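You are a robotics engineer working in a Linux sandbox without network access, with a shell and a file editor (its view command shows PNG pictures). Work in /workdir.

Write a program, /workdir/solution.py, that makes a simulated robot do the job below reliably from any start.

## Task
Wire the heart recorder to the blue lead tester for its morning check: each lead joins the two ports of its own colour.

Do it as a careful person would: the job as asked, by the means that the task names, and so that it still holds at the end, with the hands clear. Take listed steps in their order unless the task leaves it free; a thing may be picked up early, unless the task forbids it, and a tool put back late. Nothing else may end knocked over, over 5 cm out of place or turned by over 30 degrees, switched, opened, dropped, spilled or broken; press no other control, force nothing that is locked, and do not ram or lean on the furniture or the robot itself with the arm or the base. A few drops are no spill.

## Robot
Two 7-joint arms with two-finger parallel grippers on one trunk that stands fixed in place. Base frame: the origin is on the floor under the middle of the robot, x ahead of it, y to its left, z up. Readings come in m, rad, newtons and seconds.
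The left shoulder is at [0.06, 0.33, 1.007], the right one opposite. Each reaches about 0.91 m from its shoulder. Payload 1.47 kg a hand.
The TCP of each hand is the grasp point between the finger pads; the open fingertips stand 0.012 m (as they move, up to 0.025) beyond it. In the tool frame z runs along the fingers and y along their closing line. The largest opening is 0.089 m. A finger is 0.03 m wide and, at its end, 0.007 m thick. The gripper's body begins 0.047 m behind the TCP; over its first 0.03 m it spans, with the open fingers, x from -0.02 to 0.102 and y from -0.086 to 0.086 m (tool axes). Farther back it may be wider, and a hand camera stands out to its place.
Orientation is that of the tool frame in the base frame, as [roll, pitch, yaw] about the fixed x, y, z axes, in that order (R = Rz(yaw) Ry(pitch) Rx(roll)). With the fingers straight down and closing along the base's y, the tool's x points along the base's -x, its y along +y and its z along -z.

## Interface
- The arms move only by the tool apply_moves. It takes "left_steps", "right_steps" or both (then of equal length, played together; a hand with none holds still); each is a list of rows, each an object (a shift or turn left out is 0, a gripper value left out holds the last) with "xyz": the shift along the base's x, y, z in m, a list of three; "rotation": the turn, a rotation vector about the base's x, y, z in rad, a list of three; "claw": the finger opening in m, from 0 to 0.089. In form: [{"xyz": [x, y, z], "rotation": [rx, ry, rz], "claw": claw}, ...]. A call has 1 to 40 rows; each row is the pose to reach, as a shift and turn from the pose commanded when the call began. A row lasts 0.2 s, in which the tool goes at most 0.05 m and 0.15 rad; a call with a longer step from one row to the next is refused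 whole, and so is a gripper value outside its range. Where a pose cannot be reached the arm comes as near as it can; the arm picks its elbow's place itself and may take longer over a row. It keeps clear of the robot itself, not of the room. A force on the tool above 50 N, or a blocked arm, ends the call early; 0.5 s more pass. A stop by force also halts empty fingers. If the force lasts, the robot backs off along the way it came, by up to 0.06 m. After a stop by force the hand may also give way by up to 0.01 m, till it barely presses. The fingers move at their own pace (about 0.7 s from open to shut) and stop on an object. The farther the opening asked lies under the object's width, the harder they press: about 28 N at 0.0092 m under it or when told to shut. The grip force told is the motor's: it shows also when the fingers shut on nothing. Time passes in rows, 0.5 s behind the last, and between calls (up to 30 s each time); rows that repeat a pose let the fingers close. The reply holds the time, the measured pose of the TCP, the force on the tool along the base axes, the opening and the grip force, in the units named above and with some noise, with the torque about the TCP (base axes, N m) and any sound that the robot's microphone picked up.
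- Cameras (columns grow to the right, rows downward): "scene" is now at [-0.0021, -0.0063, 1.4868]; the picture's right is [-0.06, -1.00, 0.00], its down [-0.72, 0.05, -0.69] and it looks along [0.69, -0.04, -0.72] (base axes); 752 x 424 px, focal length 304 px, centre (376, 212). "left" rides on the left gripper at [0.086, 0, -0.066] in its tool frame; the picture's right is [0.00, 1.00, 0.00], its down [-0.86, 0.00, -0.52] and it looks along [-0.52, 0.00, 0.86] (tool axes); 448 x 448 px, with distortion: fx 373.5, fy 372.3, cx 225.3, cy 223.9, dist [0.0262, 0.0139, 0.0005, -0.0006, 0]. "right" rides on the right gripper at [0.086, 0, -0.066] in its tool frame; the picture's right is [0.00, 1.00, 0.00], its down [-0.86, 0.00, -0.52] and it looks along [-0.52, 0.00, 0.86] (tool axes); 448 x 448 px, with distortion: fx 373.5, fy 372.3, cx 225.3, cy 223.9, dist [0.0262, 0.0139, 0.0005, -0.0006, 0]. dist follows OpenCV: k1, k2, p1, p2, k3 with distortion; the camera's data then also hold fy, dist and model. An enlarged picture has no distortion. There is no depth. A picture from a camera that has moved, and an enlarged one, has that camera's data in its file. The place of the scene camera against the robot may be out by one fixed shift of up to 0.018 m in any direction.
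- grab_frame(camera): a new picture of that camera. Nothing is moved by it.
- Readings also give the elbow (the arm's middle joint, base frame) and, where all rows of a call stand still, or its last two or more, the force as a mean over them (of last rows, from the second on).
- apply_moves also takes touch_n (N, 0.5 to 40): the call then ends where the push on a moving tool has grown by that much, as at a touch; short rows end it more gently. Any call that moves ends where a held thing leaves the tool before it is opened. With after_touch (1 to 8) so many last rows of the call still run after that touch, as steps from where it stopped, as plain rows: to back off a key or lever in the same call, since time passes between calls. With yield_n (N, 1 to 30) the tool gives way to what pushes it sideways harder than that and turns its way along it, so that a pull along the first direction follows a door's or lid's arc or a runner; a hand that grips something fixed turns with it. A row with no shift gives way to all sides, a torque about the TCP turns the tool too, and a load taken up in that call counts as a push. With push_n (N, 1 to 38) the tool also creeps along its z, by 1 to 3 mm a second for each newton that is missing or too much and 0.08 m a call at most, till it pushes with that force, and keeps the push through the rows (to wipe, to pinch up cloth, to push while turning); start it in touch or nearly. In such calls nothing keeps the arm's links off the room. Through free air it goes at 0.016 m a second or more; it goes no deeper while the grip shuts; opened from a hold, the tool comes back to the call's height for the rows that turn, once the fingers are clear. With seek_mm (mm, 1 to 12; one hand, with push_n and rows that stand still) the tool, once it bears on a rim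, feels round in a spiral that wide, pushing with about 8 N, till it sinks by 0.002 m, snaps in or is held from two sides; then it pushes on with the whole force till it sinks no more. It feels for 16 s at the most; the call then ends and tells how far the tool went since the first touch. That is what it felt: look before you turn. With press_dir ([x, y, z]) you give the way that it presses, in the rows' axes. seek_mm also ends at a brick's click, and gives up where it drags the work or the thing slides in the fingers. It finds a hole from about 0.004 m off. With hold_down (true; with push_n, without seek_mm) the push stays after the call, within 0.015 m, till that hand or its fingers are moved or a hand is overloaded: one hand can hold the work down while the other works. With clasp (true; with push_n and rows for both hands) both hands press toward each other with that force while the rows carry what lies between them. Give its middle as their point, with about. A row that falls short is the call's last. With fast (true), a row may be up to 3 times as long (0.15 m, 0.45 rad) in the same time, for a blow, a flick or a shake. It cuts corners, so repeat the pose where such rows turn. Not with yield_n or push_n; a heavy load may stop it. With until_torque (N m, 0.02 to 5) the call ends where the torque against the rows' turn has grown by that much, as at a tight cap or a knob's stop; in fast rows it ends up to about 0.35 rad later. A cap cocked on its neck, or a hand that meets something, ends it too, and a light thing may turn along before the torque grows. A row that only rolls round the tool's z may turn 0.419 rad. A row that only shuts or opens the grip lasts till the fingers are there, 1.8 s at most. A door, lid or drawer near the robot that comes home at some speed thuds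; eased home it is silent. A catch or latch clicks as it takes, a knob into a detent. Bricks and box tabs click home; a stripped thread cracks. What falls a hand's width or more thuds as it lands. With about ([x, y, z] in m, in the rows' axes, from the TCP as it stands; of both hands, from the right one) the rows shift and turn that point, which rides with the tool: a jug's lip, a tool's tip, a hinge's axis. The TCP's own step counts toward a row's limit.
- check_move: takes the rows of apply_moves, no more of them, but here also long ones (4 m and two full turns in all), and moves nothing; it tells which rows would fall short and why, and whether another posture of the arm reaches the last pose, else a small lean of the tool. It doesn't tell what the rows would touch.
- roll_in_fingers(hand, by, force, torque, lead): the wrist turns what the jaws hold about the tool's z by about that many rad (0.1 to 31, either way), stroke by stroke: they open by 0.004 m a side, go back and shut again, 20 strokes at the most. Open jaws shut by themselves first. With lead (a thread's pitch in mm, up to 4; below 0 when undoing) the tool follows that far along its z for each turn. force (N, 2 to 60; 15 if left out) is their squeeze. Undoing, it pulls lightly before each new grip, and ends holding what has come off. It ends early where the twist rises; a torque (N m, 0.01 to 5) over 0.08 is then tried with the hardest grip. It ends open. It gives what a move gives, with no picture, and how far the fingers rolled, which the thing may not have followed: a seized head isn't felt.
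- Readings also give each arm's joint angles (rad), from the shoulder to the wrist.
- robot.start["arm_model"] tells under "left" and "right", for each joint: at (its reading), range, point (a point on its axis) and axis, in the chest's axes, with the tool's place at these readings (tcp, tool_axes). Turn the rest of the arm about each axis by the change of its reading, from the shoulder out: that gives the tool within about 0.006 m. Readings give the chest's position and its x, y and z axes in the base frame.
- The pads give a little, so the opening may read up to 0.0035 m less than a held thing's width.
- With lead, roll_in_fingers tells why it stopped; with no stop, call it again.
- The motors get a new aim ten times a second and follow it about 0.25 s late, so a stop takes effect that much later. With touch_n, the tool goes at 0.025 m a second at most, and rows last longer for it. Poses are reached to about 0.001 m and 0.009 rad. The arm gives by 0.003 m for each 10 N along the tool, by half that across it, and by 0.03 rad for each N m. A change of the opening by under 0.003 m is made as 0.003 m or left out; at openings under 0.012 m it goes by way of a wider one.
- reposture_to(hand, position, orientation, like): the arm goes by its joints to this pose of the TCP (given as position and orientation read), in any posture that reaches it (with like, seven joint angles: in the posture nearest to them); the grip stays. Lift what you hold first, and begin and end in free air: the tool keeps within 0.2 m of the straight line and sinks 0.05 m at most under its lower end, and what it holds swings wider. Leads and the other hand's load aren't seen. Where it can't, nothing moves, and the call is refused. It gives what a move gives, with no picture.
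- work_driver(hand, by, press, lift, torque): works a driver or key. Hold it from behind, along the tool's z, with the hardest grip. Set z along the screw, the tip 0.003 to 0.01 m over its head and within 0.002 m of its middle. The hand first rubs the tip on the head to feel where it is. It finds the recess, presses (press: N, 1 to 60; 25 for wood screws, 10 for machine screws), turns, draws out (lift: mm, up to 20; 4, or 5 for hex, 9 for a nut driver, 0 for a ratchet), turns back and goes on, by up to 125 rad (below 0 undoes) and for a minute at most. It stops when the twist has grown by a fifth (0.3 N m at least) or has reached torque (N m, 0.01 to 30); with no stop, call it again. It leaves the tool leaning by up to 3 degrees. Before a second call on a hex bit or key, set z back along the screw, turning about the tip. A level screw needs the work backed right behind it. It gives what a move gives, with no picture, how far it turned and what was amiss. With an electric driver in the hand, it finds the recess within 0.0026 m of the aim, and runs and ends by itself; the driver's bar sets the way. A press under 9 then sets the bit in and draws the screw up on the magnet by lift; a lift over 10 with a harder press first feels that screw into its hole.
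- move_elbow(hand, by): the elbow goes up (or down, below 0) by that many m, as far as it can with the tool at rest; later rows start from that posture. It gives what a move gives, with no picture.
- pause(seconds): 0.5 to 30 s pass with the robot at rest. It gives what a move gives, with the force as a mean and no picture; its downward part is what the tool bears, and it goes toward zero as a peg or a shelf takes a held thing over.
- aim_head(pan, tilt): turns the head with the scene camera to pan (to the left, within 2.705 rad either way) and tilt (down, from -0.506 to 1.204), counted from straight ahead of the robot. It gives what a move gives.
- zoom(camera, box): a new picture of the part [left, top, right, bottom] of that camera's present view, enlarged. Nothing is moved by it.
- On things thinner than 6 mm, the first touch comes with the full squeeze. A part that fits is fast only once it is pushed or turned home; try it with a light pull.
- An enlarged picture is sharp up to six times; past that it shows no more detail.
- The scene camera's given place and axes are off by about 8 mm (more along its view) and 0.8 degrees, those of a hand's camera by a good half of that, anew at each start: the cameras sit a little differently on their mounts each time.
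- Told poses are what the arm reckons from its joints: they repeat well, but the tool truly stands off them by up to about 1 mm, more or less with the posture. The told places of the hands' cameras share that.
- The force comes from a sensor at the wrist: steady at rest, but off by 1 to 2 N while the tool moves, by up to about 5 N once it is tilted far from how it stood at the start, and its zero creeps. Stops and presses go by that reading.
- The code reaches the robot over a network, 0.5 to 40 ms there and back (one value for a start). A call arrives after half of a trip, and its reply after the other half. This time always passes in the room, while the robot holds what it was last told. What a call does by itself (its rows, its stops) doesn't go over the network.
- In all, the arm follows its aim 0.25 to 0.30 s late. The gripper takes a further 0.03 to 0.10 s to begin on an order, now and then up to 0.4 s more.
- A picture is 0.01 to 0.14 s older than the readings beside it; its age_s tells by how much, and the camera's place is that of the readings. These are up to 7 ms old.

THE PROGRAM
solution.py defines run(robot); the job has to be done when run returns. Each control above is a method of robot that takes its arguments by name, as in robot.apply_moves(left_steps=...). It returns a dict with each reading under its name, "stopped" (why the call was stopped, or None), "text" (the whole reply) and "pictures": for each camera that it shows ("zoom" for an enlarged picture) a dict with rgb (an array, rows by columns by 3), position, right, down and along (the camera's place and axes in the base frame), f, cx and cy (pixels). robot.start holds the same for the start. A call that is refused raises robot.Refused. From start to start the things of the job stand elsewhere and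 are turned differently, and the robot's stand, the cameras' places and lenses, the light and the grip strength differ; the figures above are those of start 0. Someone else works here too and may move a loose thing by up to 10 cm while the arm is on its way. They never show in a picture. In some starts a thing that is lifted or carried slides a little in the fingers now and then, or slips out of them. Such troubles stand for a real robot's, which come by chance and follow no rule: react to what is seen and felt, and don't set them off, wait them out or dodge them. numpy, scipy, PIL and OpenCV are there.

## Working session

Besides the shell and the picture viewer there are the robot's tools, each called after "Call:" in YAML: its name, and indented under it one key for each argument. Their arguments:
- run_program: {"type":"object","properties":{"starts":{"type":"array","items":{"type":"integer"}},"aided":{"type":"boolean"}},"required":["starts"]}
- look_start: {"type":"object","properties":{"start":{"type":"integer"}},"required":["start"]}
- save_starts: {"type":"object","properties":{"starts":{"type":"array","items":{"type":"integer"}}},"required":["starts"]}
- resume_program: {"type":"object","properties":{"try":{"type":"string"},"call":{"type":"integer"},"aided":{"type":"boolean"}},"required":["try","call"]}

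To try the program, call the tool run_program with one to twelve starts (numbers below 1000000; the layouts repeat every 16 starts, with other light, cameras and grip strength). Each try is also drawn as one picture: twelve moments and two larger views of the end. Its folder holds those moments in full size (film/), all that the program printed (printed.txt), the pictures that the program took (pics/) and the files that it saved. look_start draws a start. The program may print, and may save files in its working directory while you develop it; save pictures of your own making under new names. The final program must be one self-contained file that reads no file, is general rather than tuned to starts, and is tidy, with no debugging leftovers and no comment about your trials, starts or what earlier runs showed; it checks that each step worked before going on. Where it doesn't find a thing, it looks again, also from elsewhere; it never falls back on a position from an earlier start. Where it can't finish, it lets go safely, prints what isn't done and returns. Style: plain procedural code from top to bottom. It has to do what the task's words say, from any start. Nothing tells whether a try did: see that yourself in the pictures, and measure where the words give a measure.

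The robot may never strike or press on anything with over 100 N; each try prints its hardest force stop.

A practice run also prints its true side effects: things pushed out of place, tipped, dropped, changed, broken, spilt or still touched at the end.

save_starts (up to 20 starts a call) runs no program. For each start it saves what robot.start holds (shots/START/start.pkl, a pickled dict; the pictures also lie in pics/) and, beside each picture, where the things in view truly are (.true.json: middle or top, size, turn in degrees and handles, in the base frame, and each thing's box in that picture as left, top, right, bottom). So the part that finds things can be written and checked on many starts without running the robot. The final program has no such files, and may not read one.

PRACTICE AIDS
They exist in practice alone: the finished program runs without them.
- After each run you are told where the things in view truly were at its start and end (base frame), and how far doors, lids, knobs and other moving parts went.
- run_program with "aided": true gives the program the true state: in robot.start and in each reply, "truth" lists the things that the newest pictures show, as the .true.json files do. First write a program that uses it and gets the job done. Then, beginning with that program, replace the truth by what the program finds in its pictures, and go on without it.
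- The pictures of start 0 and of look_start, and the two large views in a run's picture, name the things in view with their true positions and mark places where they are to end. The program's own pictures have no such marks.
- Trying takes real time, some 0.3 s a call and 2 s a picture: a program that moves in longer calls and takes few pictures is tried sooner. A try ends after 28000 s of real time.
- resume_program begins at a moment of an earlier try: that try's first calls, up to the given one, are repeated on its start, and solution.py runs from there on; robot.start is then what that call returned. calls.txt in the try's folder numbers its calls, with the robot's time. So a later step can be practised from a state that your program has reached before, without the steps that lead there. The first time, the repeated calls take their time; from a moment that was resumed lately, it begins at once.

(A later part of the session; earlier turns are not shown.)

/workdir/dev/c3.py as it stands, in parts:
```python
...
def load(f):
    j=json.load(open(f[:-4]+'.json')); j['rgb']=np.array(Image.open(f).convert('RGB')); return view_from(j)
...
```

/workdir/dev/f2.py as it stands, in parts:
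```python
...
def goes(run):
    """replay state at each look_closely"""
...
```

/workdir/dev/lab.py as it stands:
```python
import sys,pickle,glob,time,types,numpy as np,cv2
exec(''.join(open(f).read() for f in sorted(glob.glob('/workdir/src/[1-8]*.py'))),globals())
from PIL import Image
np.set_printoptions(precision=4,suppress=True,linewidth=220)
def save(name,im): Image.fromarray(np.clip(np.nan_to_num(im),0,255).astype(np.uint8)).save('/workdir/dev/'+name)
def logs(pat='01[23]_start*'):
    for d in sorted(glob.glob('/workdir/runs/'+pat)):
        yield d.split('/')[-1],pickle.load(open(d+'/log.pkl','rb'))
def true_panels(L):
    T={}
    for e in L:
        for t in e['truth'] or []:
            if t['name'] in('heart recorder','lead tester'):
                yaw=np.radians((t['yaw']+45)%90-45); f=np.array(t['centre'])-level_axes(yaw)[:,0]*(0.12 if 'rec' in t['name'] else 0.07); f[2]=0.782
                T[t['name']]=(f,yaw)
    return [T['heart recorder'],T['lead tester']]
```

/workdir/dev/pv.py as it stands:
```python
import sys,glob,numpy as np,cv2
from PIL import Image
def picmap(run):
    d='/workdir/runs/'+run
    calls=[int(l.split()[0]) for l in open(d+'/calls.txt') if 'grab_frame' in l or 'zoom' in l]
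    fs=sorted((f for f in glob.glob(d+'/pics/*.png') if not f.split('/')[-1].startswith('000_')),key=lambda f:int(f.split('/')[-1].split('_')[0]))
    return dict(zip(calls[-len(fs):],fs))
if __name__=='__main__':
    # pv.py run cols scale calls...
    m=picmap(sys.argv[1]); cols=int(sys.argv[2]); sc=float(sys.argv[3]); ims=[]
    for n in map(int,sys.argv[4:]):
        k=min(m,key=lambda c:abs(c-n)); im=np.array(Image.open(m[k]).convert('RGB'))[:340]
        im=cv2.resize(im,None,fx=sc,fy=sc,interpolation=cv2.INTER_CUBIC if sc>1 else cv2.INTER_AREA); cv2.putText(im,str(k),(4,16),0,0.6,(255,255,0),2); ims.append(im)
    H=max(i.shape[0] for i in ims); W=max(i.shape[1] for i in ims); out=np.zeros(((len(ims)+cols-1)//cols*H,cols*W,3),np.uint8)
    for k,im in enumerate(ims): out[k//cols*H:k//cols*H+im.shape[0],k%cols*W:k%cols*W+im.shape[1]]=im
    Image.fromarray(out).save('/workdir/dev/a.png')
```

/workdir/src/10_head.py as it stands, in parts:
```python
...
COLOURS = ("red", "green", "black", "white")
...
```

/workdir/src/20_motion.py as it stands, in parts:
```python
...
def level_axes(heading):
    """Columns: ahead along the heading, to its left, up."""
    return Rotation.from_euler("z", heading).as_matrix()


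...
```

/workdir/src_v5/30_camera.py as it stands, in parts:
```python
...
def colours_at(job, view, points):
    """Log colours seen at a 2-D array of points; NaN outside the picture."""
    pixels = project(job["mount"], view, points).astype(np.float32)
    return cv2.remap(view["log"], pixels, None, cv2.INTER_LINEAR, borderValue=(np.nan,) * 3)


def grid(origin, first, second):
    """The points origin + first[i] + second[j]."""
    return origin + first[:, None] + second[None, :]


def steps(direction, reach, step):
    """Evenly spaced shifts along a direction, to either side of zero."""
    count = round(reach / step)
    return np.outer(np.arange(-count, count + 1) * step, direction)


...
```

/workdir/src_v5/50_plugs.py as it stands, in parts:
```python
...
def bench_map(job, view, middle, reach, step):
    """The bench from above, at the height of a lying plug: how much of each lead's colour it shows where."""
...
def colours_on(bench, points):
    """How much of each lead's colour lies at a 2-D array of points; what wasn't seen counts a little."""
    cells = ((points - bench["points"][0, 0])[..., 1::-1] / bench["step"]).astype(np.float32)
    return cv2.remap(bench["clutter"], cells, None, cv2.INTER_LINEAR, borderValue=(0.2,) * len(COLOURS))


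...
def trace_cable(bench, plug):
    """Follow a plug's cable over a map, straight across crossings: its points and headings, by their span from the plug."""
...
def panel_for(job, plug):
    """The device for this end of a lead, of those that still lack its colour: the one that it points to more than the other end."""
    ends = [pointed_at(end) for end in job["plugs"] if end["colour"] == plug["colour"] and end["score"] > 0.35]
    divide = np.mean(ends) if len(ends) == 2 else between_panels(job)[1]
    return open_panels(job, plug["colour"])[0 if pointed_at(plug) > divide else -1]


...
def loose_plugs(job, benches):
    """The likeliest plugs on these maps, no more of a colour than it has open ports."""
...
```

```bash
cd /workdir && python3 dev/sum.py 036 | grep -v "high hop" | cut -c1-220 | head -300
```

```text
== 036_start44
   black 0.659,0.115  #41 s.80 h90 tw-40 c3/16 z4.0 None g0.0
   black 0.662,0.115  #66 s.83 h74 tw-29 CABLE(0.653,0.088) c0/19 z1.7 loose g2.3 LAY (0.543,0.137 h38) zNone
   green 0.544,-0.014  #98 s.78 h109 tw0 c3/3 z0.4 firm g11.8 NOCARRY NOFACE FAIL LAY (0.598,0.054 h88) z-0.3
   red   0.627,0.119  #129 s.59 h86 tw-8 c1/2 z0.5 firm g12.5 p1 f-1.2 >6.2 R >2.5 ~3.7 ~5.4 * ~8.0 ~8.3 OK
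   black 0.652,0.105  #191 s.72 h113 tw-148 c2/40 z1.0 loose g12.5 LAY (0.566,-0.026 h-91) z3.2
     !! big tuck #248 2 [0.5828, -0.0021, 0.8243] [0.18, 0.56, 0.54, 1.97, 1.5, -0.12, -1.8] [0.02, 0.56, 0.58, 2.19, 0.26, -0.21, -0.65]
     !! big tuck #253 2 [0.6035, 0.0496, 0.8249] [1.56, 0.96, -0.95, 1.86, 0.62, 0.23, 0.47] [1.07, 0.65, -0.47, 1.84, -0.79, 0.27, 1.5]
   black 0.563,-0.027  #232 s.77 h93 tw0 c0/0 z0.4 firm g12.5 p3 f0.7 >4.3 ~5.3 ~6.1 ~7.3 R >6.9 ~9.6 * ~11.1 ~11.1 OK
     survey 5
   green 0.575,0.082  #324 s.77 h68 tw0 c4/4 z8.4 None g0.0
   white 0.561,0.104  #348 s.80 h89 tw24 c1/3 z2.6 loose g12.5 LAY (0.539,0.135 h88) z4.5
   green 0.593,0.079  #380 s.80 h86 tw0 c0/0 z0.3 firm g12.2 p1 f-0.6 >4.2 ~6.4 R >4.2 ~5.6 ~6.9 ~8.6 * ~10.1 ~10.2 OK
   white 0.540,0.148  #446 s.78 h84 tw0 c0/0 z0.4 firm g12.5 p1 f-0.0 >6.2 R >4.9 ~6.7 ~8.6 * ~10.4 ~10.6 OK
   black 0.568,-0.221  #514 s.39 h-124 tw0 c4/4 z3.7 loose g12.5 LAY (0.625,-0.234 h-93) z4.2
   black 0.626,-0.246  #550 s.68 h-95 tw0 c0/0 z0.5 firm g12.5 p1 f0.7 >7.1 R >5.8 ~8.4 * ~9.9 ~10.8 OK
   white 0.541,-0.239  #612 s.79 h-92 tw0 c2/2 z0.5 firm g12.5 p1 f1.1 >8.3 R >3.4 ~4.7 ~7.2 * ~8.7 ~8.7 OK
   green 0.614,-0.235  #674 s.81 h-38 tw0 c3/3 z0.5 firm g12.5 p1 f0.1 >7.2 R >3.5 ~6.0 * ~8.2 ~8.6 OK
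   red   0.625,-0.302  #730 s.84 h-96 tw24 c0/2 z1.2 firm g12.5 p1 f2.2 >8.4 R >4.6 ~7.7 * ~9.8 ~10.2 OK
     END t=1506.2 calls=789 real=3314 cpu=106
== 036_start45
   black 0.654,-0.218  #42 s.68 h-75 tw24 c0/12 z0.4 loose g12.5 LAY (0.546,-0.213 h-65) z6.0
   black 0.550,-0.222  #73 s.74 h-65 tw0 c0/0 z0.1 firm g12.0 p1 f-0.1 >7.1 R * >6.5 ~7.8 OK
     survey 5
   white 0.590,-0.308  #143 s.56 h-85 tw0 c9/9 z9.1 None g18.3
   white 0.590,-0.310  #163 s.75 h-86 tw0 c2/17 z0.3 firm g12.5 p1 f0.6 >7.8 R >3.6 ~5.8 * ~8.0 ~8.1 OK
   green 0.524,-0.260 ASIDE #222 s.71 h-87 tw0 c4/4 z3.4 loose g12.5 LAY (0.548,-0.323 h-90) z4.1
   red   0.624,-0.295  #250 s.73 h-37 tw0 c0/0 z0.2 firm g12.5 p1 f-0.1 >7.2 R >3.8 * ~7.7 ~7.9 OK
   green 0.548,-0.331  #304 s.75 h-88 tw0 c0/0 z0.3 firm g12.0 p1 f0.9 >8.4 R >1.3 ~3.2 ~5.1 * ~6.9 ~8.4 OK
     !! big tuck #381 2 [0.586, -0.0132, 0.8251] [0.05, 0.62, 0.74, 2.02, 1.26, -0.36, -1.47] [0.36, 0.49, 0.16, 2.22, -0.06, -0.26, -0.08]
   green 0.520,0.028  #366 s.83 h91 tw0 c6/6 z0.4 firm g12.5 p1 f0.7 >7.3 R >2.8 ~5.0 * ~8.1 ~9.0 OK
   red   0.617,0.029  #426 s.81 h49 tw0 c0/0 z0.3 firm g12.0 p1 f0.1 >6.4 R >3.1 ~5.9 * ~8.0 ~8.0 OK
   white 0.564,0.087  #483 s.76 h82 tw0 c3/3 z3.6 loose g12.5 LAY (0.608,0.106 h73) z4.4
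   black 0.569,0.144  #514 s.74 h86 tw0 c1/1 z0.1 firm g12.5 p1 f0.2 >7.4 R >3.7 * ~6.9 ~8.0 OK
   white 0.612,0.115  #573 s.71 h73 tw8 c0/1 z0.4 firm g12.5 p1 f-0.2 >6.3 R >2.9 ~5.0 ~7.7 * ~9.6 ~9.8 OK
     END t=1141.7 calls=636 real=2482 cpu=85
== 036_start46
   black 0.650,-0.266  #43 s.73 h-91 tw40 c0/9 z1.2 loose g12.7 LAY (0.617,-0.288 h-44) z3.0
   black 0.617,-0.288  #71 s.75 h-51 tw0 c0/0 z0.5 firm g12.5 p1 f1.5 >8.0 R >3.5 ~5.1 * ~7.7 ~9.1 OK
   red   0.604,-0.234  #126 s.80 h-82 tw0 c0/0 z0.6 firm g12.5 p1 f1.6 >8.0 R >2.8 ~4.4 ~6.0 * ~7.8 ~8.2 OK
   green 0.524,-0.276  #183 s.76 h-90 tw0 c0/0 z0.4 firm g12.5 p1 f0.9 >8.1 R >2.3 ~4.4 * ~8.2 ~8.6 OK
   white 0.584,-0.323  #239 s.74 h-87 tw8 c0/1 z0.7 firm g12.5 p1 f0.7 >6.9 R >5.0 * ~9.1 ~9.5 OK
     !! big tuck #310 2 [0.5689, 0.0149, 0.8247] [0.05, 0.62, 0.75, 2.0, 1.37, -0.25, -1.69] [0.13, 0.53, 0.44, 2.21, -0.03, -0.23, -0.32]
   green 0.528,0.043  #296 s.82 h94 tw0 c2/2 z0.4 firm g12.5 p2 f-0.3 >5.7 R >4.4 ~6.3 * ~8.3 ~9.8 OK
   red   0.586,0.109  #362 s.77 h91 tw0 c0/0 z0.5 firm g12.5 p1 f0.5 >6.5 R >4.7 * ~8.3 ~9.4 OK
   white 0.577,0.064 ASIDE #425 s.65 h76 tw0 c0/0 z0.6 firm g12.5 LAY (0.608,0.120 h61) z1.4
   black 0.676,0.098  #457 s.83 h59 tw-32 CABLE-LOW(0.662,0.076) c0/22 z0.1 loose g2.4 LAY (0.551,0.101 h61) z2.5
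   black 0.556,0.134  #492 s.75 h74 tw0 c0/0 z0.7 firm g12.5 p1 f-1.3 >5.3 R * >7.1 ~8.7 OK
   white 0.610,0.119  #555 s.76 h77 tw-16 c0/1 z0.9 firm g12.5 p1 f-3.1 >3.4 R >2.1 ~4.6 * ~6.8 ~6.9 OK
     END t=1118.0 calls=619 real=2442 cpu=69
== 036_start47
   black 0.667,-0.261  #40 s.70 h-86 tw40 c0/10 z1.0 loose g12.4 LAY (0.640,-0.261 h-63) z5.2
   black 0.643,-0.265  #69 s.78 h-69 tw0 c0/0 z0.5 firm g12.4 p1 f-0.6 >6.4 R >4.1 ~5.7 ~7.1 * ~8.9 ~10.1 OK
   white 0.575,-0.236  #128 s.80 h-94 tw0 c2/2 z0.0 firm g12.4 p1 f-0.8 >5.4 R >1.9 ~3.4 ~4.1 ~6.1 * ~8.3 ~8.6 OK
   red   0.618,-0.293  #189 s.81 h-84 tw0 c0/0 z0.1 firm g12.4 p1 f1.1 >7.6 R >2.9 ~6.1 * ~8.9 ~9.1 OK
   green 0.603,-0.426  #246 s.68 h-82 tw0 c0/0 z0.4 firm g12.4 p1 f0.5 >8.1 R >2.5 ~4.7 * ~7.3 ~7.9 OK
   black 0.659,0.141  #306 s.79 h79 tw-32 c0/11 z0.3 loose g12.4 LAY (0.565,0.151 h37) z6.8
     !! big tuck #349 2 [0.5616, -0.0308, 0.8259] [0.3, 0.45, 0.36, 2.01, 1.99, -0.04, -2.18] [0.08, 0.46, 0.37, 2.32, -0.31, -0.28, -0.06]
   green 0.551,-0.027  #335 s.73 h65 tw0 c0/0 z-0.1 firm g12.4 p1 f-0.3 >7.5 R >3.0 * ~7.0 ~8.2 OK
     !! #442 apply_moves [0.6563, -0.0306, 0.7988] [0.2, 2.5, 0.2] 0.0124 stopped in row 22 (right hand): the held thing left the tool; the commanded pose is now the measured one ['stopped in row 22 (right hand): the hel
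     !! #449 apply_moves [0.6635, -0.0369, 0.7929] [-0.4, 1.4, 0.0] 0.012 stopped in row 4 (right hand): the held thing left the tool; the commanded pose is now the measured one ['stopped in row 4 (right hand): the held 
   red   0.562,0.091  #396 s.52 h97 tw0 c0/0 z-0.4 firm g12.4 p1 f0.7 >7.9 R >1.2 ~2.9 ~3.3 ~3.9 ~4.6 ~5.2 ~7.7 * ~10.3 ~10.4 OK
   black 0.646,0.029  #463 s.44
   black 0.646,0.029  #481 s.44
   black 0.646,0.029  #499 s.41
   black 0.646,0.029  #517 s.45
   white 0.609,0.050  #531 s.80 h39 tw0 c0/0 z0.1 firm g12.4 p1 f0.3 >7.9 R >3.1 ~5.1 ~6.7 * ~8.5 ~8.7 OK
   black 0.644,0.035  #592 s.73
   black 0.644,0.035  #604 s.80
   black 0.645,0.042  #616 s.84
   black 0.644,0.035  #628 s.67
   black 0.644,0.035  #640 s.77
   black 0.644,0.035  #652 s.80
   black 0.644,0.035  #664 s.80
   black 0.644,0.035  #676 s.77
   black 0.644,0.035  #688 s.73
   black 0.644,0.035  #700 s.75
   black 0.644,0.042  #712 s.78
   black 0.644,0.035  #724 s.71
   black 0.644,0.035  #736 s.80
   black 0.644,0.035  #748 s.81
   black 0.644,0.035  #760 s.67
   black 0.644,0.035  #772 s.65
   black 0.644,0.035  #784 s.77
   black 0.644,0.035  #796 s.64
   black 0.644,0.035  #808 s.78
   black 0.644,0.035  #820 s.80
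   black 0.644,0.035  #832 s.65
   black 0.644,0.035  #844 s.75
   black 0.644,0.035  #856 s.85
   black 0.644,0.035  #868 s.64
   black 0.644,0.035  #880 s.64
   black 0.644,0.035  #892 s.66
   black 0.644,0.042  #904 s.81
     END t=1656.5 calls=908 real=3110 cpu=153
== 036_start57
     !! big tuck #18 2 [0.5934, -0.3758, 0.9311] [-1.67, 0.1, 1.52, 2.49, -0.27, -0.05, 0.09] [1.38, 0.09, -1.36, 2.4, 1.07, 0.06, -1.0]
     survey 2
     !! big tuck #40 2 [0.6002, -0.4196, 0.9302] [-1.54, 0.17, 1.34, 2.45, -0.14, -0.02, -0.12] [0.99, 0.11, -1.07, 2.34, 1.16, 0.14, -1.16]
     survey 2
     survey 5
   black 0.700,-0.485  #61 s.72 h-89 tw39 CABLE-LOW(0.700,-0.456) c4/25 z-0.1 loose g3.6 LAY (0.632,-0.487 h-39) zNone
     survey 2
     survey 5
   white 0.631,-0.432  #107 s.43 h-86 tw0 c3/3 z2.3 loose g12.4 LAY (0.664,-0.445 h-64) z3.2
     survey 2
     survey 5
   red   0.728,-0.571  #154 s.66 h-61 tw40 c0/11 z0.5 loose g12.4 LAY (0.590,-0.556 h-64) z7.3
     survey 2
     survey 5
   black 0.646,-0.511  #199 s.80 h-73 tw0 c0/0 z0.5 firm g12.4 p1 f1.1 >7.7 R >3.0 ~4.8 ~6.6 * ~8.5 ~8.7 OK
     survey 2
     survey 5
   white 0.670,-0.454  #270 s.74 h-68 tw0 c0/0 z0.4 firm g12.4 p1 f-0.3 >5.8 R >4.2 ~5.7 ~7.9 * ~9.9 ~10.3 OK
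     survey 2
     survey 5
   green 0.625,-0.557  #343 s.75 h-88 tw0 c0/0 z0.4 firm g12.4 p1 f-0.7 >5.3 R >4.3 ~6.6 * ~9.5 ~10.1 OK
     survey 2
     survey 5
   red   0.596,-0.567  #415 s.74 h-70 tw0 c0/0 z0.5 firm g12.0 p1 f2.0 >8.6 R >3.2 ~4.7 ~5.7 ~7.4 * ~9.5 ~10.0 OK
     survey 2
   red   0.663,-0.204  #474 s.82 h49 tw0 c3/3 z3.6 loose g12.4 LAY (0.648,-0.189 h68) z3.7
     survey 2
   red   0.655,-0.179  #501 s.87 h65 tw0 c2/2 z2.2 loose g12.4 LAY (0.661,-0.148 h68) z2.5
     survey 2
   red   0.665,-0.138  #528 s.73 h68 tw0 c0/0 z0.1 firm g12.4 p1 f-0.6 >6.8 R >2.4 ~3.9 ~4.9 ~6.5 * ~8.1 ~8.2 OK
     survey 2
   green 0.589,-0.171  #586 s.83 h94 tw0 c0/0 z0.2 firm g12.4 p1 f0.3 >7.8 R >3.5 ~4.9 ~7.4 * ~9.7 ~10.1 OK
     survey 2
   black 0.707,-0.138  #645 s.76 h41 tw-24 c0/2 z0.9 firm g12.4 p1 f-0.8 >5.8 R >3.0 ~4.6 ~6.1 * ~8.1 ~9.2 OK
     survey 2
   white 0.628,-0.069  #699 s.47 h86 tw0 c0/0 z0.3 firm g12.4 p1 f0.8 >8.4 R >2.3 ~3.9 ~5.7 * ~7.9 ~8.2 OK
     survey 2
     END t=1494.6 calls=757 real=2912 cpu=130
== 036_start68
   red   0.628,0.031  #40 s.80 h101 tw-148 c0/23 z1.0 loose g12.4 LAY (0.540,-0.041 h-89) z2.2
     !! big tuck #98 3 [0.5832, -0.0582, 0.8243] [0.79, 0.5, -0.19, 1.9, 2.44, -0.09, -2.22] [0.67, 0.44, -0.19, 2.32, -0.04, -0.3, 0.16]
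   red   0.534,-0.037  #81 s.83 h115 tw0 c0/0 z0.2 firm g12.4 p1 f-0.2 >7.4 R >1.2 ~3.0 ~3.6 ~5.1 * ~6.5 ~7.5 OK
   green 0.549,0.021  #144 s.85 h93 tw0 c2/2 z2.4 loose g12.4 LAY (0.583,0.061 h65) z3.7
   green 0.586,0.070  #175 s.82 h67 tw0 c0/0 z0.5 firm g12.4 p1 f-0.2 >6.2 R >3.3 ~4.9 ~5.7 ~7.8 * ~9.3 ~9.5 OK
   black 0.589,0.158  #237 s.76 h98 tw0 c0/1 z0.1 firm g12.4 p1 f0.2 >6.6 R >2.9 ~4.9 ~6.4 * ~8.5 ~8.9 OK
   white 0.533,0.199  #300 s.60 h98 tw0 c0/0 z0.3 firm g12.4 p1 f-0.4 >6.1 R >3.8 ~6.3 * ~8.7 ~9.2 OK
   black 0.633,-0.235  #367 s.68 h-72 tw0 c0/0 z0.5 firm g12.4 p1 f-1.1 >5.2 R >6.3 ~9.1 * ~11.2 ~11.9 OK
   white 0.582,-0.205  #431 s.75 h-74 tw0 c0/0 z0.7 firm g12.4 p1 f-0.8 >6.1 R >4.2 ~5.4 ~8.0 * ~9.7 ~10.0 OK
   red   0.670,-0.356  #492 s.78 h-70 tw24 c0/2 z0.9 firm g12.4 p1 f-3.7 >2.8 R >1.1 * ~4.8 ~5.6 OK
   green 0.567,-0.313  #548 s.86 h-80 tw0 c0/0 z0.6 firm g12.4 p1 f-0.4 >6.0 R >4.3 ~7.5 * ~9.3 ~9.9 OK
     END t=1155.6 calls=602 real=2416 cpu=65
```

View /workdir/runs/036_start47/film.png

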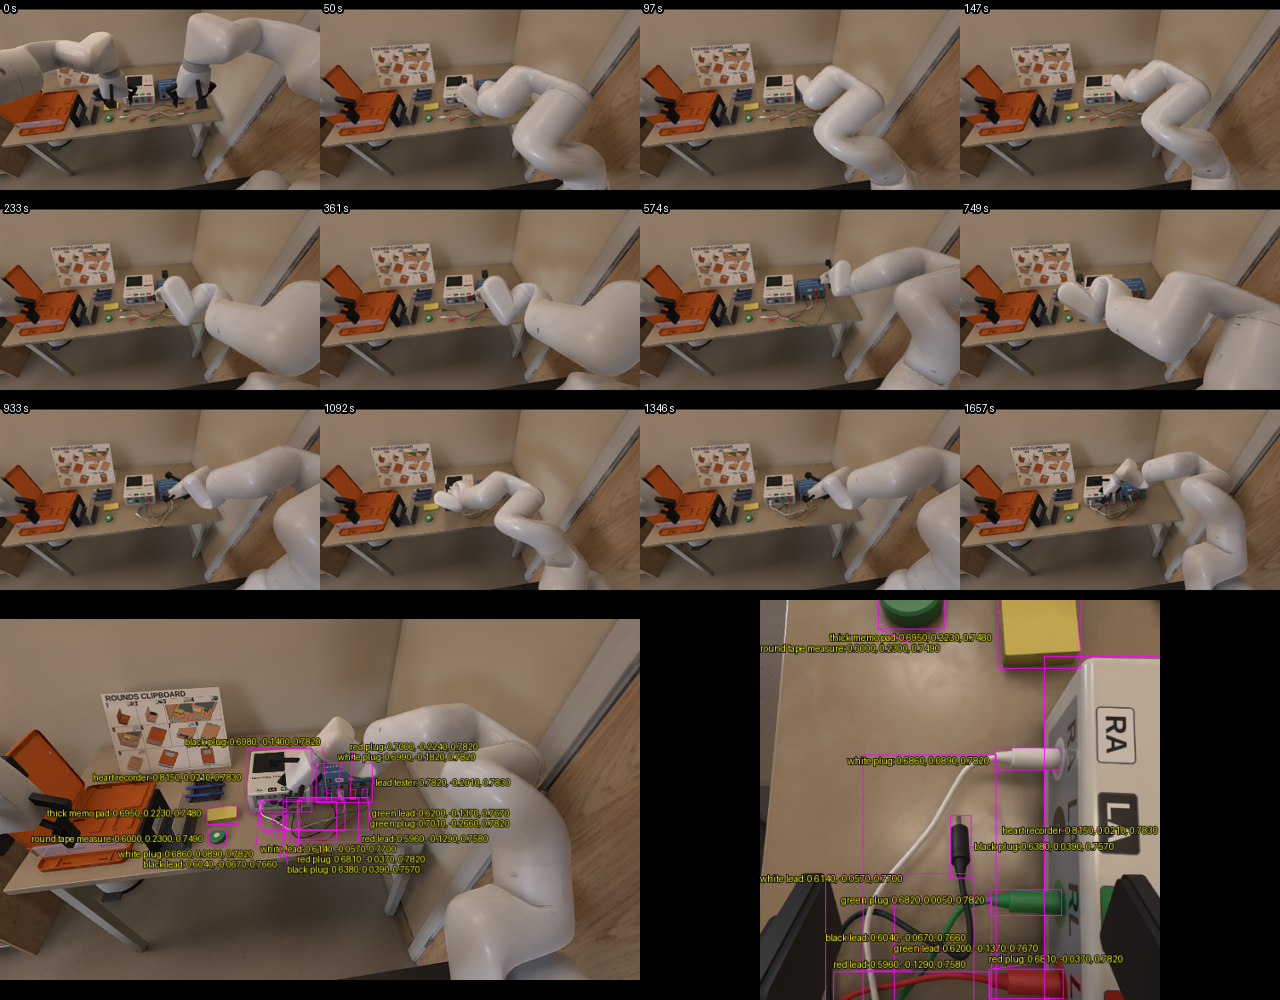

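```bash
cd /workdir && grep -n "^  pic\|^    pic\|see_to_plug #" runs/036_start47/log.txt | sed -n 30,75p | tr '\n' ' ' | sed 's/  */ /g'; python3 dev/pv.py 036_start47 4 0.9 330 333 335 338 356 391 394 396 399 458 461 467
```

```text
188: pic 244 189: pic 246 193:> see_to_plug #246 t=468.4 195: pic 250 232: pic 302 233: pic 304 234: pic 306 238:> see_to_plug #306 t=583.6 240: pic 309 262: pic 331 263: pic 333 264: pic 335 268:> see_to_plug #335 t=644.2 272: pic 339 309: pic 392 310: pic 394 311: pic 396 315:> see_to_plug #396 t=752.7 319: pic 400 363: pic 458 364: pic 460 365: pic 463 369:> see_to_plug #463 t=903.0 373: pic 467 374: pic 469 375: pic 471 376: pic 473 380: pic 477 381: pic 479 382: pic 481 386:> see_to_plug #481 t=928.1 390: pic 485 391: pic 487 392: pic 489 393: pic 491 397: pic 495 398: pic 497 399: pic 499 403:> see_to_plug #499 t=953.6 407: pic 503 408: pic 505 409: pic 507 410: pic 509 414: pic 513 415: pic 515 416: pic 517 
```

View /workdir/dev/a.png

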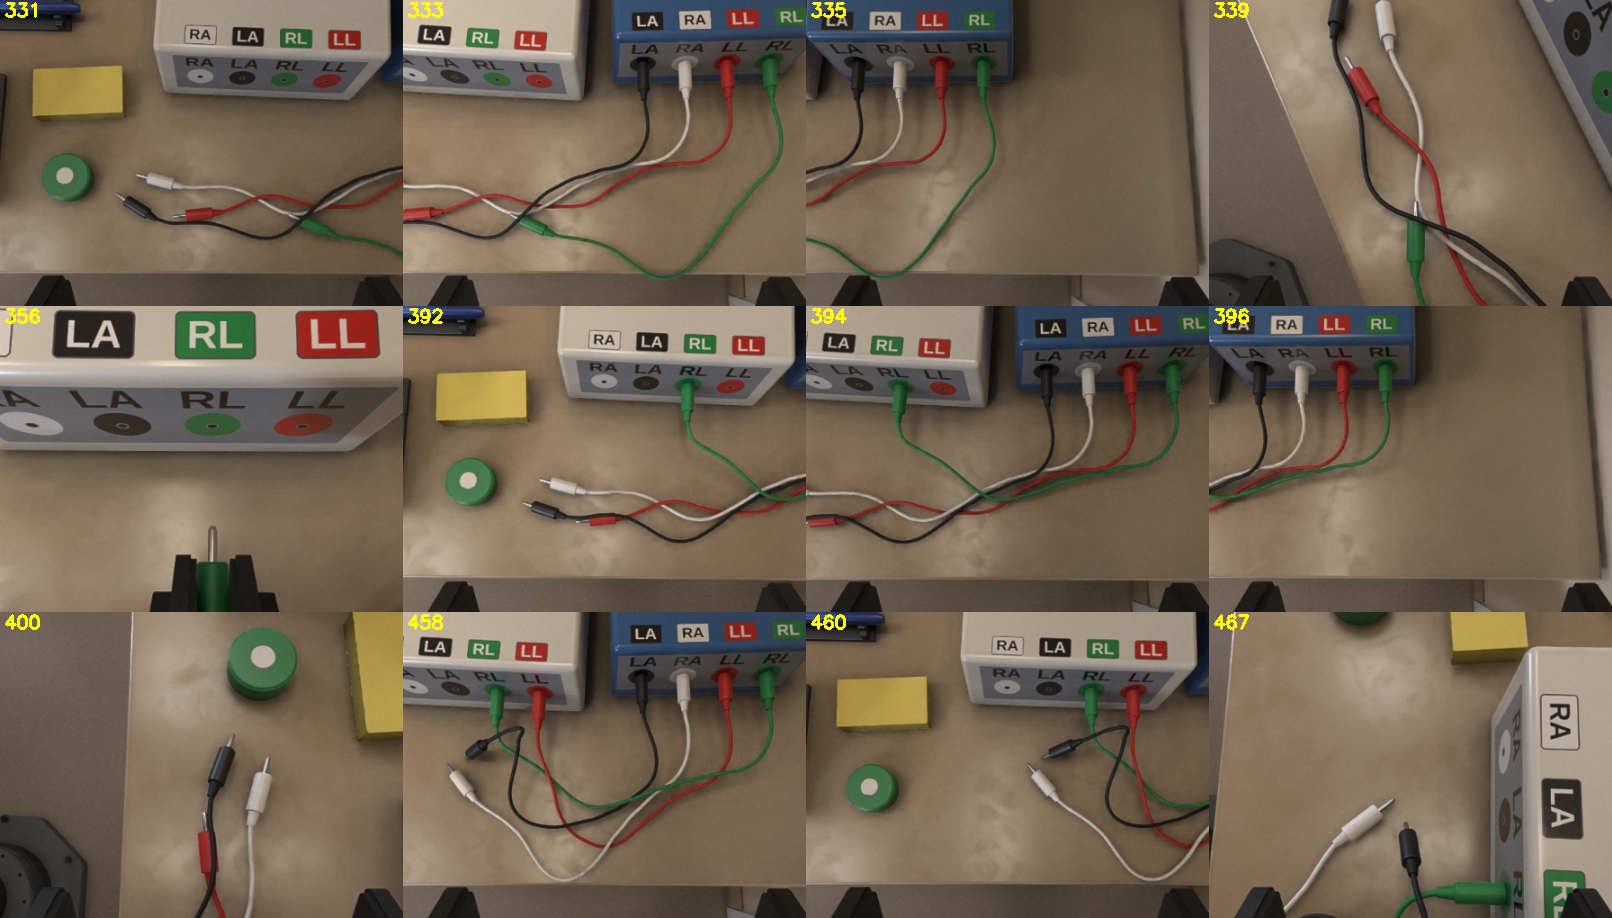

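```bash
cd /workdir/dev && cat > f4.py <<'EOF'
from f2 import *
out=[]
for run in sys.argv[2].split(','):
    last=None
    for job,k,m,surv,plug in goes(run):
        if run.endswith('47') and k>600: break
        if 'REFUSED' in open('/workdir/runs/'+run+'/log.txt').read() and k>620: break
        if any(s not in m for s in surv): continue
        B=[bench_map(job,w,w['position']+[0.08,0,0],(0.16,0.24),0.0015) for w in (load(m[s]) for s in surv[:3])]
        for p in loose_plugs(job,B):
            axis,beside,_=level_axes(p['heading']).T
            G=grid(p['middle'],steps(axis,0.036,0.001),steps(beside,0.02,0.001))
            chosen=p['colour']==plug['colour'] and np.linalg.norm(p['middle']-plug['middle'])<0.02
            im=np.exp(colours_at(job,p['bench']['view'],grid(p['middle'],steps(-axis,0.04,0.0006),steps(-beside,0.03,0.0006))))-6
            out.append(dict(run=run,k=k,colour=p['colour'],chosen=chosen,score=p['score'],S=colours_on(p['bench'],G),im=np.clip(np.nan_to_num(im),0,255).astype(np.uint8),
                loose=[c for c in COLOURS if c not in panel_for(dict(job,plugs=[]),p)['plugged']]))
pickle.dump(out,open('/tmp/cover%s.pkl'%sys.argv[1],'wb'))
EOF
(OMP_NUM_THREADS=1 python3 f4.py a 036_start47,036_start44,036_start45,036_start46,036_start57,036_start68,034_start33,030_start32 & OMP_NUM_THREADS=1 python3 f4.py b 035_start40,035_start41,035_start42,035_start43,035_start55,034_start34,030_start35,030_start37,030_start38; wait) 2>&1 | tail; ls -la /tmp/cover*
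```

```text
-rw-r--r-- 1 agent agent 40642471 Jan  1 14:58 /tmp/covera.pkl
-rw-r--r-- 1 agent agent 40553517 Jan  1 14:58 /tmp/coverb.pkl
```

```bash
cd /workdir/dev && cat > f5.py <<'EOF'
from lab import *
D=pickle.load(open('/tmp/covera.pkl','rb'))+pickle.load(open('/tmp/coverb.pkl','rb'))
for e in D:
    S=np.maximum(e['S'][36-16:36+25,20-9:20+10]-0.3,0)   # along -16..24, across +-9
    sc=[S[...,i].sum() if c!=e['colour'] and c in e['loose'] else 0 for i,c in enumerate(COLOURS)]
    e['cov']=max(sc); e['by']=COLOURS[int(np.argmax(sc))]
C=[e for e in D if e['chosen']]; print(len(D),len(C)); C.sort(key=lambda e:-e['cov'])
print([round(e['cov']) for e in C[:60]])
ims=[]
for e in C[:48]:
    im=cv2.resize(e['im'],None,fx=1.3,fy=1.3); cv2.putText(im,'%s %d'%(e['run'][-2:],e['k']),(2,12),0,0.45,(255,255,0),1); cv2.putText(im,'%.0f %s'%(e['cov'],e['by']),(2,168),0,0.5,(0,255,255),1); ims.append(im)
save('a.png',np.vstack([np.hstack(ims[i:i+12]) for i in range(0,48,12)]))
EOF
python3 f5.py
```

```text
913 186
[98, 78, 75, 70, 45, 44, 44, 43, 42, 41, 39, 38, 36, 35, 35, 31, 31, 30, 29, 28, 27, 27, 27, 27, 26, 26, 24, 23, 22, 22, 22, 21, 21, 20, 20, 20, 20, 19, 19, 19, 18, 18, 18, 18, 18, 18, 17, 17, 17, 17, 17, 17, 17, 16, 16, 16, 16, 16, 16, 16]
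```

View /workdir/dev/a.png

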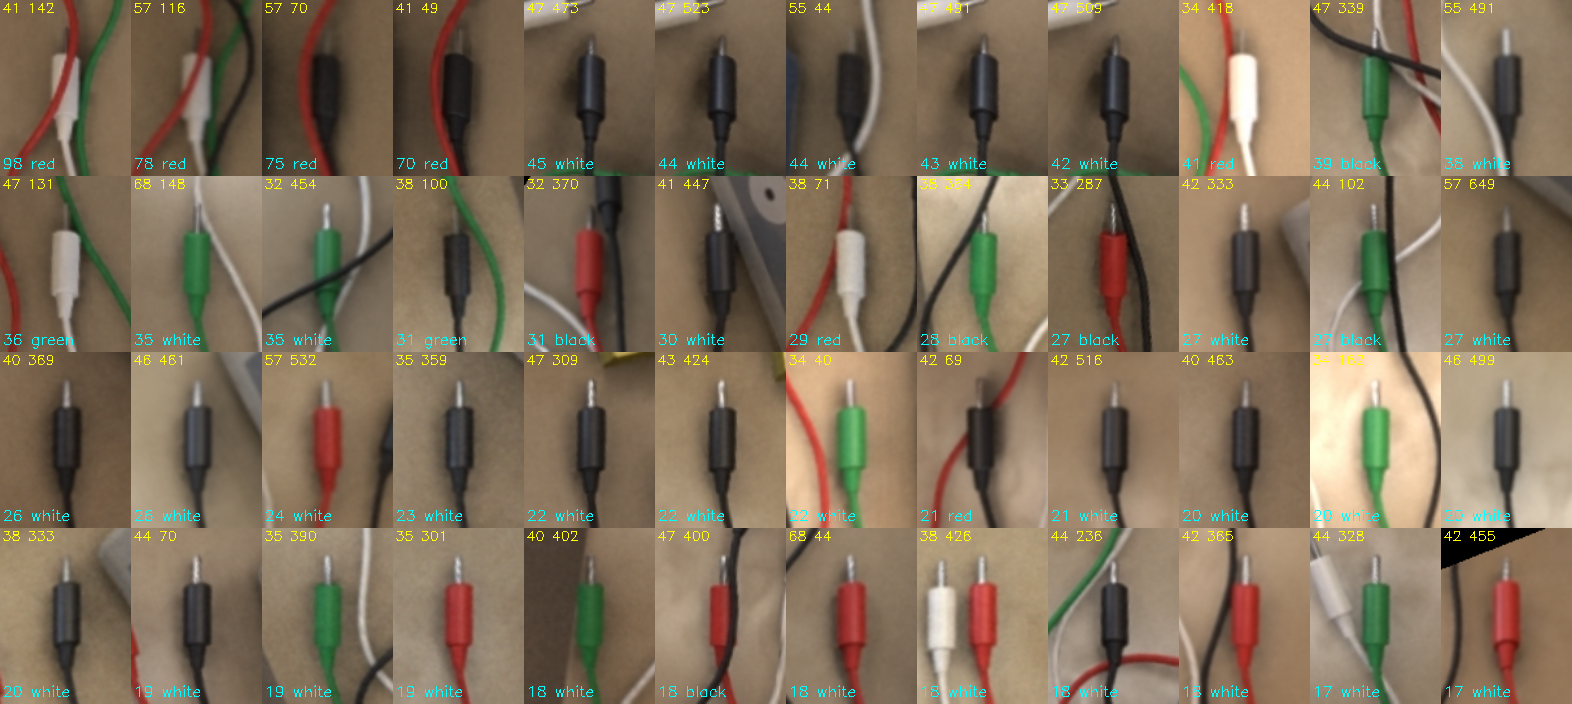

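```bash
cd /workdir/dev && cat > f5.py <<'EOF'
from lab import *
D=pickle.load(open('/tmp/covera.pkl','rb'))+pickle.load(open('/tmp/coverb.pkl','rb'))
for e in D:
    S=e['S'][36-14:36+13,20-8:20+9]   # along -14..12, across +-8
    sc=[S[...,i].max(1).mean() if c!=e['colour'] and c in e['loose'] else 0 for i,c in enumerate(COLOURS)]
    e['cov']=100*max(sc); e['by']=COLOURS[int(np.argmax(sc))]
C=[e for e in D if e['chosen']]; print(len(D),len(C)); C.sort(key=lambda e:-e['cov'])
print([round(e['cov']) for e in C[:60]])
ims=[]
for e in C[:48]:
    im=cv2.resize(e['im'],None,fx=1.3,fy=1.3); cv2.putText(im,'%s %d s%.2f'%(e['run'][-2:],e['k'],e['score']),(2,12),0,0.45,(255,255,0),1); cv2.putText(im,'%.0f %s'%(e['cov'],e['by']),(2,168),0,0.5,(0,255,255),1); ims.append(im)
save('a.png',np.vstack([np.hstack(ims[i:i+12]) for i in range(0,48,12)]))
EOF
python3 f5.py
```

```text
913 186
[98, 87, 84, 82, 82, 80, 79, 78, 75, 62, 50, 46, 39, 33, 32, 30, 28, 27, 27, 26, 25, 23, 22, 19, 18, 17, 17, 16, 16, 16, 15, 15, 15, 15, 15, 14, 14, 14, 13, 13, 13, 13, 13, 13, 12, 12, 12, 12, 12, 12, 11, 11, 11, 11, 10, 10, 10, 9, 9, 9]
```

View /workdir/dev/a.png

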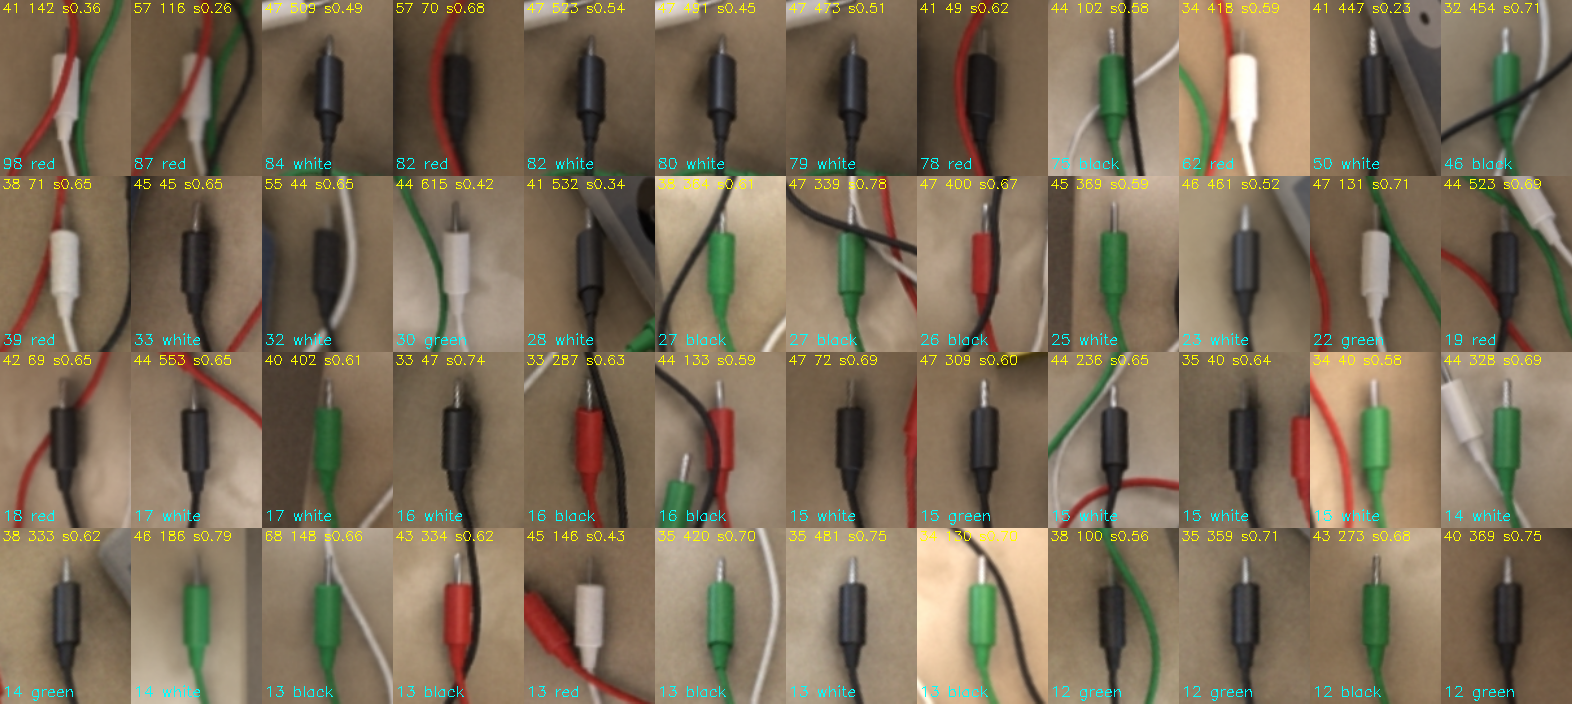

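```bash
cd /workdir/dev && cat > f4.py <<'EOF'
from f2 import *
out=[]
for run in sys.argv[2].split(','):
    last=None
    for job,k,m,surv,plug in goes(run):
        if run.endswith('47') and k>600: break
        if 'REFUSED' in open('/workdir/runs/'+run+'/log.txt').read() and k>620: break
        if any(s not in m for s in surv): continue
        B=[bench_map(job,w,w['position']+[0.08,0,0],(0.16,0.24),0.0015) for w in (load(m[s]) for s in surv[:3])]
        P=loose_plugs(job,B); job['plugs']=P
        T=[np.array([pt for b in B for pt,_ in trace_cable(b,p).values()]).reshape(-1,3) for p in P]
        T1=[np.array([pt for pt,_ in trace_cable(p['bench'],p).values()]).reshape(-1,3) for p in P]
        for p in P:
            axis,beside,_=level_axes(p['heading']).T
            body=p['middle']+steps(axis,0.012,0.004)
            def near(TT): return min([(np.linalg.norm(t[:,None]-body,axis=-1).min(),q['colour'],panel_for(job,q) is panel_for(job,p)) for q,t in zip(P,TT) if q['colour']!=p['colour'] and len(t)],default=(1,'',0))
            chosen=p['colour']==plug['colour'] and np.linalg.norm(p['middle']-plug['middle'])<0.02
            im=np.exp(colours_at(job,p['bench']['view'],grid(p['middle'],steps(-axis,0.04,0.0006),steps(-beside,0.03,0.0006))))-6
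            out.append(dict(run=run,k=k,colour=p['colour'],chosen=chosen,score=p['score'],near=near(T),near1=near(T1),im=np.clip(np.nan_to_num(im),0,255).astype(np.uint8)))
pickle.dump(out,open('/tmp/cover%s.pkl'%sys.argv[1],'wb'))
EOF
(OMP_NUM_THREADS=1 python3 f4.py a 036_start47,036_start44,036_start45,036_start46,036_start57,036_start68,034_start33,030_start32 & OMP_NUM_THREADS=1 python3 f4.py b 035_start40,035_start41,035_start42,035_start43,035_start55,034_start34,030_start35,030_start37,030_start38; wait) 2>&1 | tail
cat > f5.py <<'EOF'
from lab import *
D=pickle.load(open('/tmp/covera.pkl','rb'))+pickle.load(open('/tmp/coverb.pkl','rb'))
C=[e for e in D if e['chosen']]; print(len(D),len(C)); C.sort(key=lambda e:e['near'][0])
ims=[]
for e in C[:36]:
    im=cv2.resize(e['im'],None,fx=1.3,fy=1.3); cv2.putText(im,'%s %d s%.2f'%(e['run'][-2:],e['k'],e['score']),(2,12),0,0.45,(255,255,0),1); cv2.putText(im,'%.0f/%.0f %s %d'%(1000*e['near'][0],1000*e['near1'][0],*e['near'][1:]),(2,168),0,0.45,(0,255,255),1); ims.append(im)
save('a.png',np.vstack([np.hstack(ims[i:i+12]) for i in range(0,36,12)]))
EOF
python3 f5.py
```

```text
913 186
```

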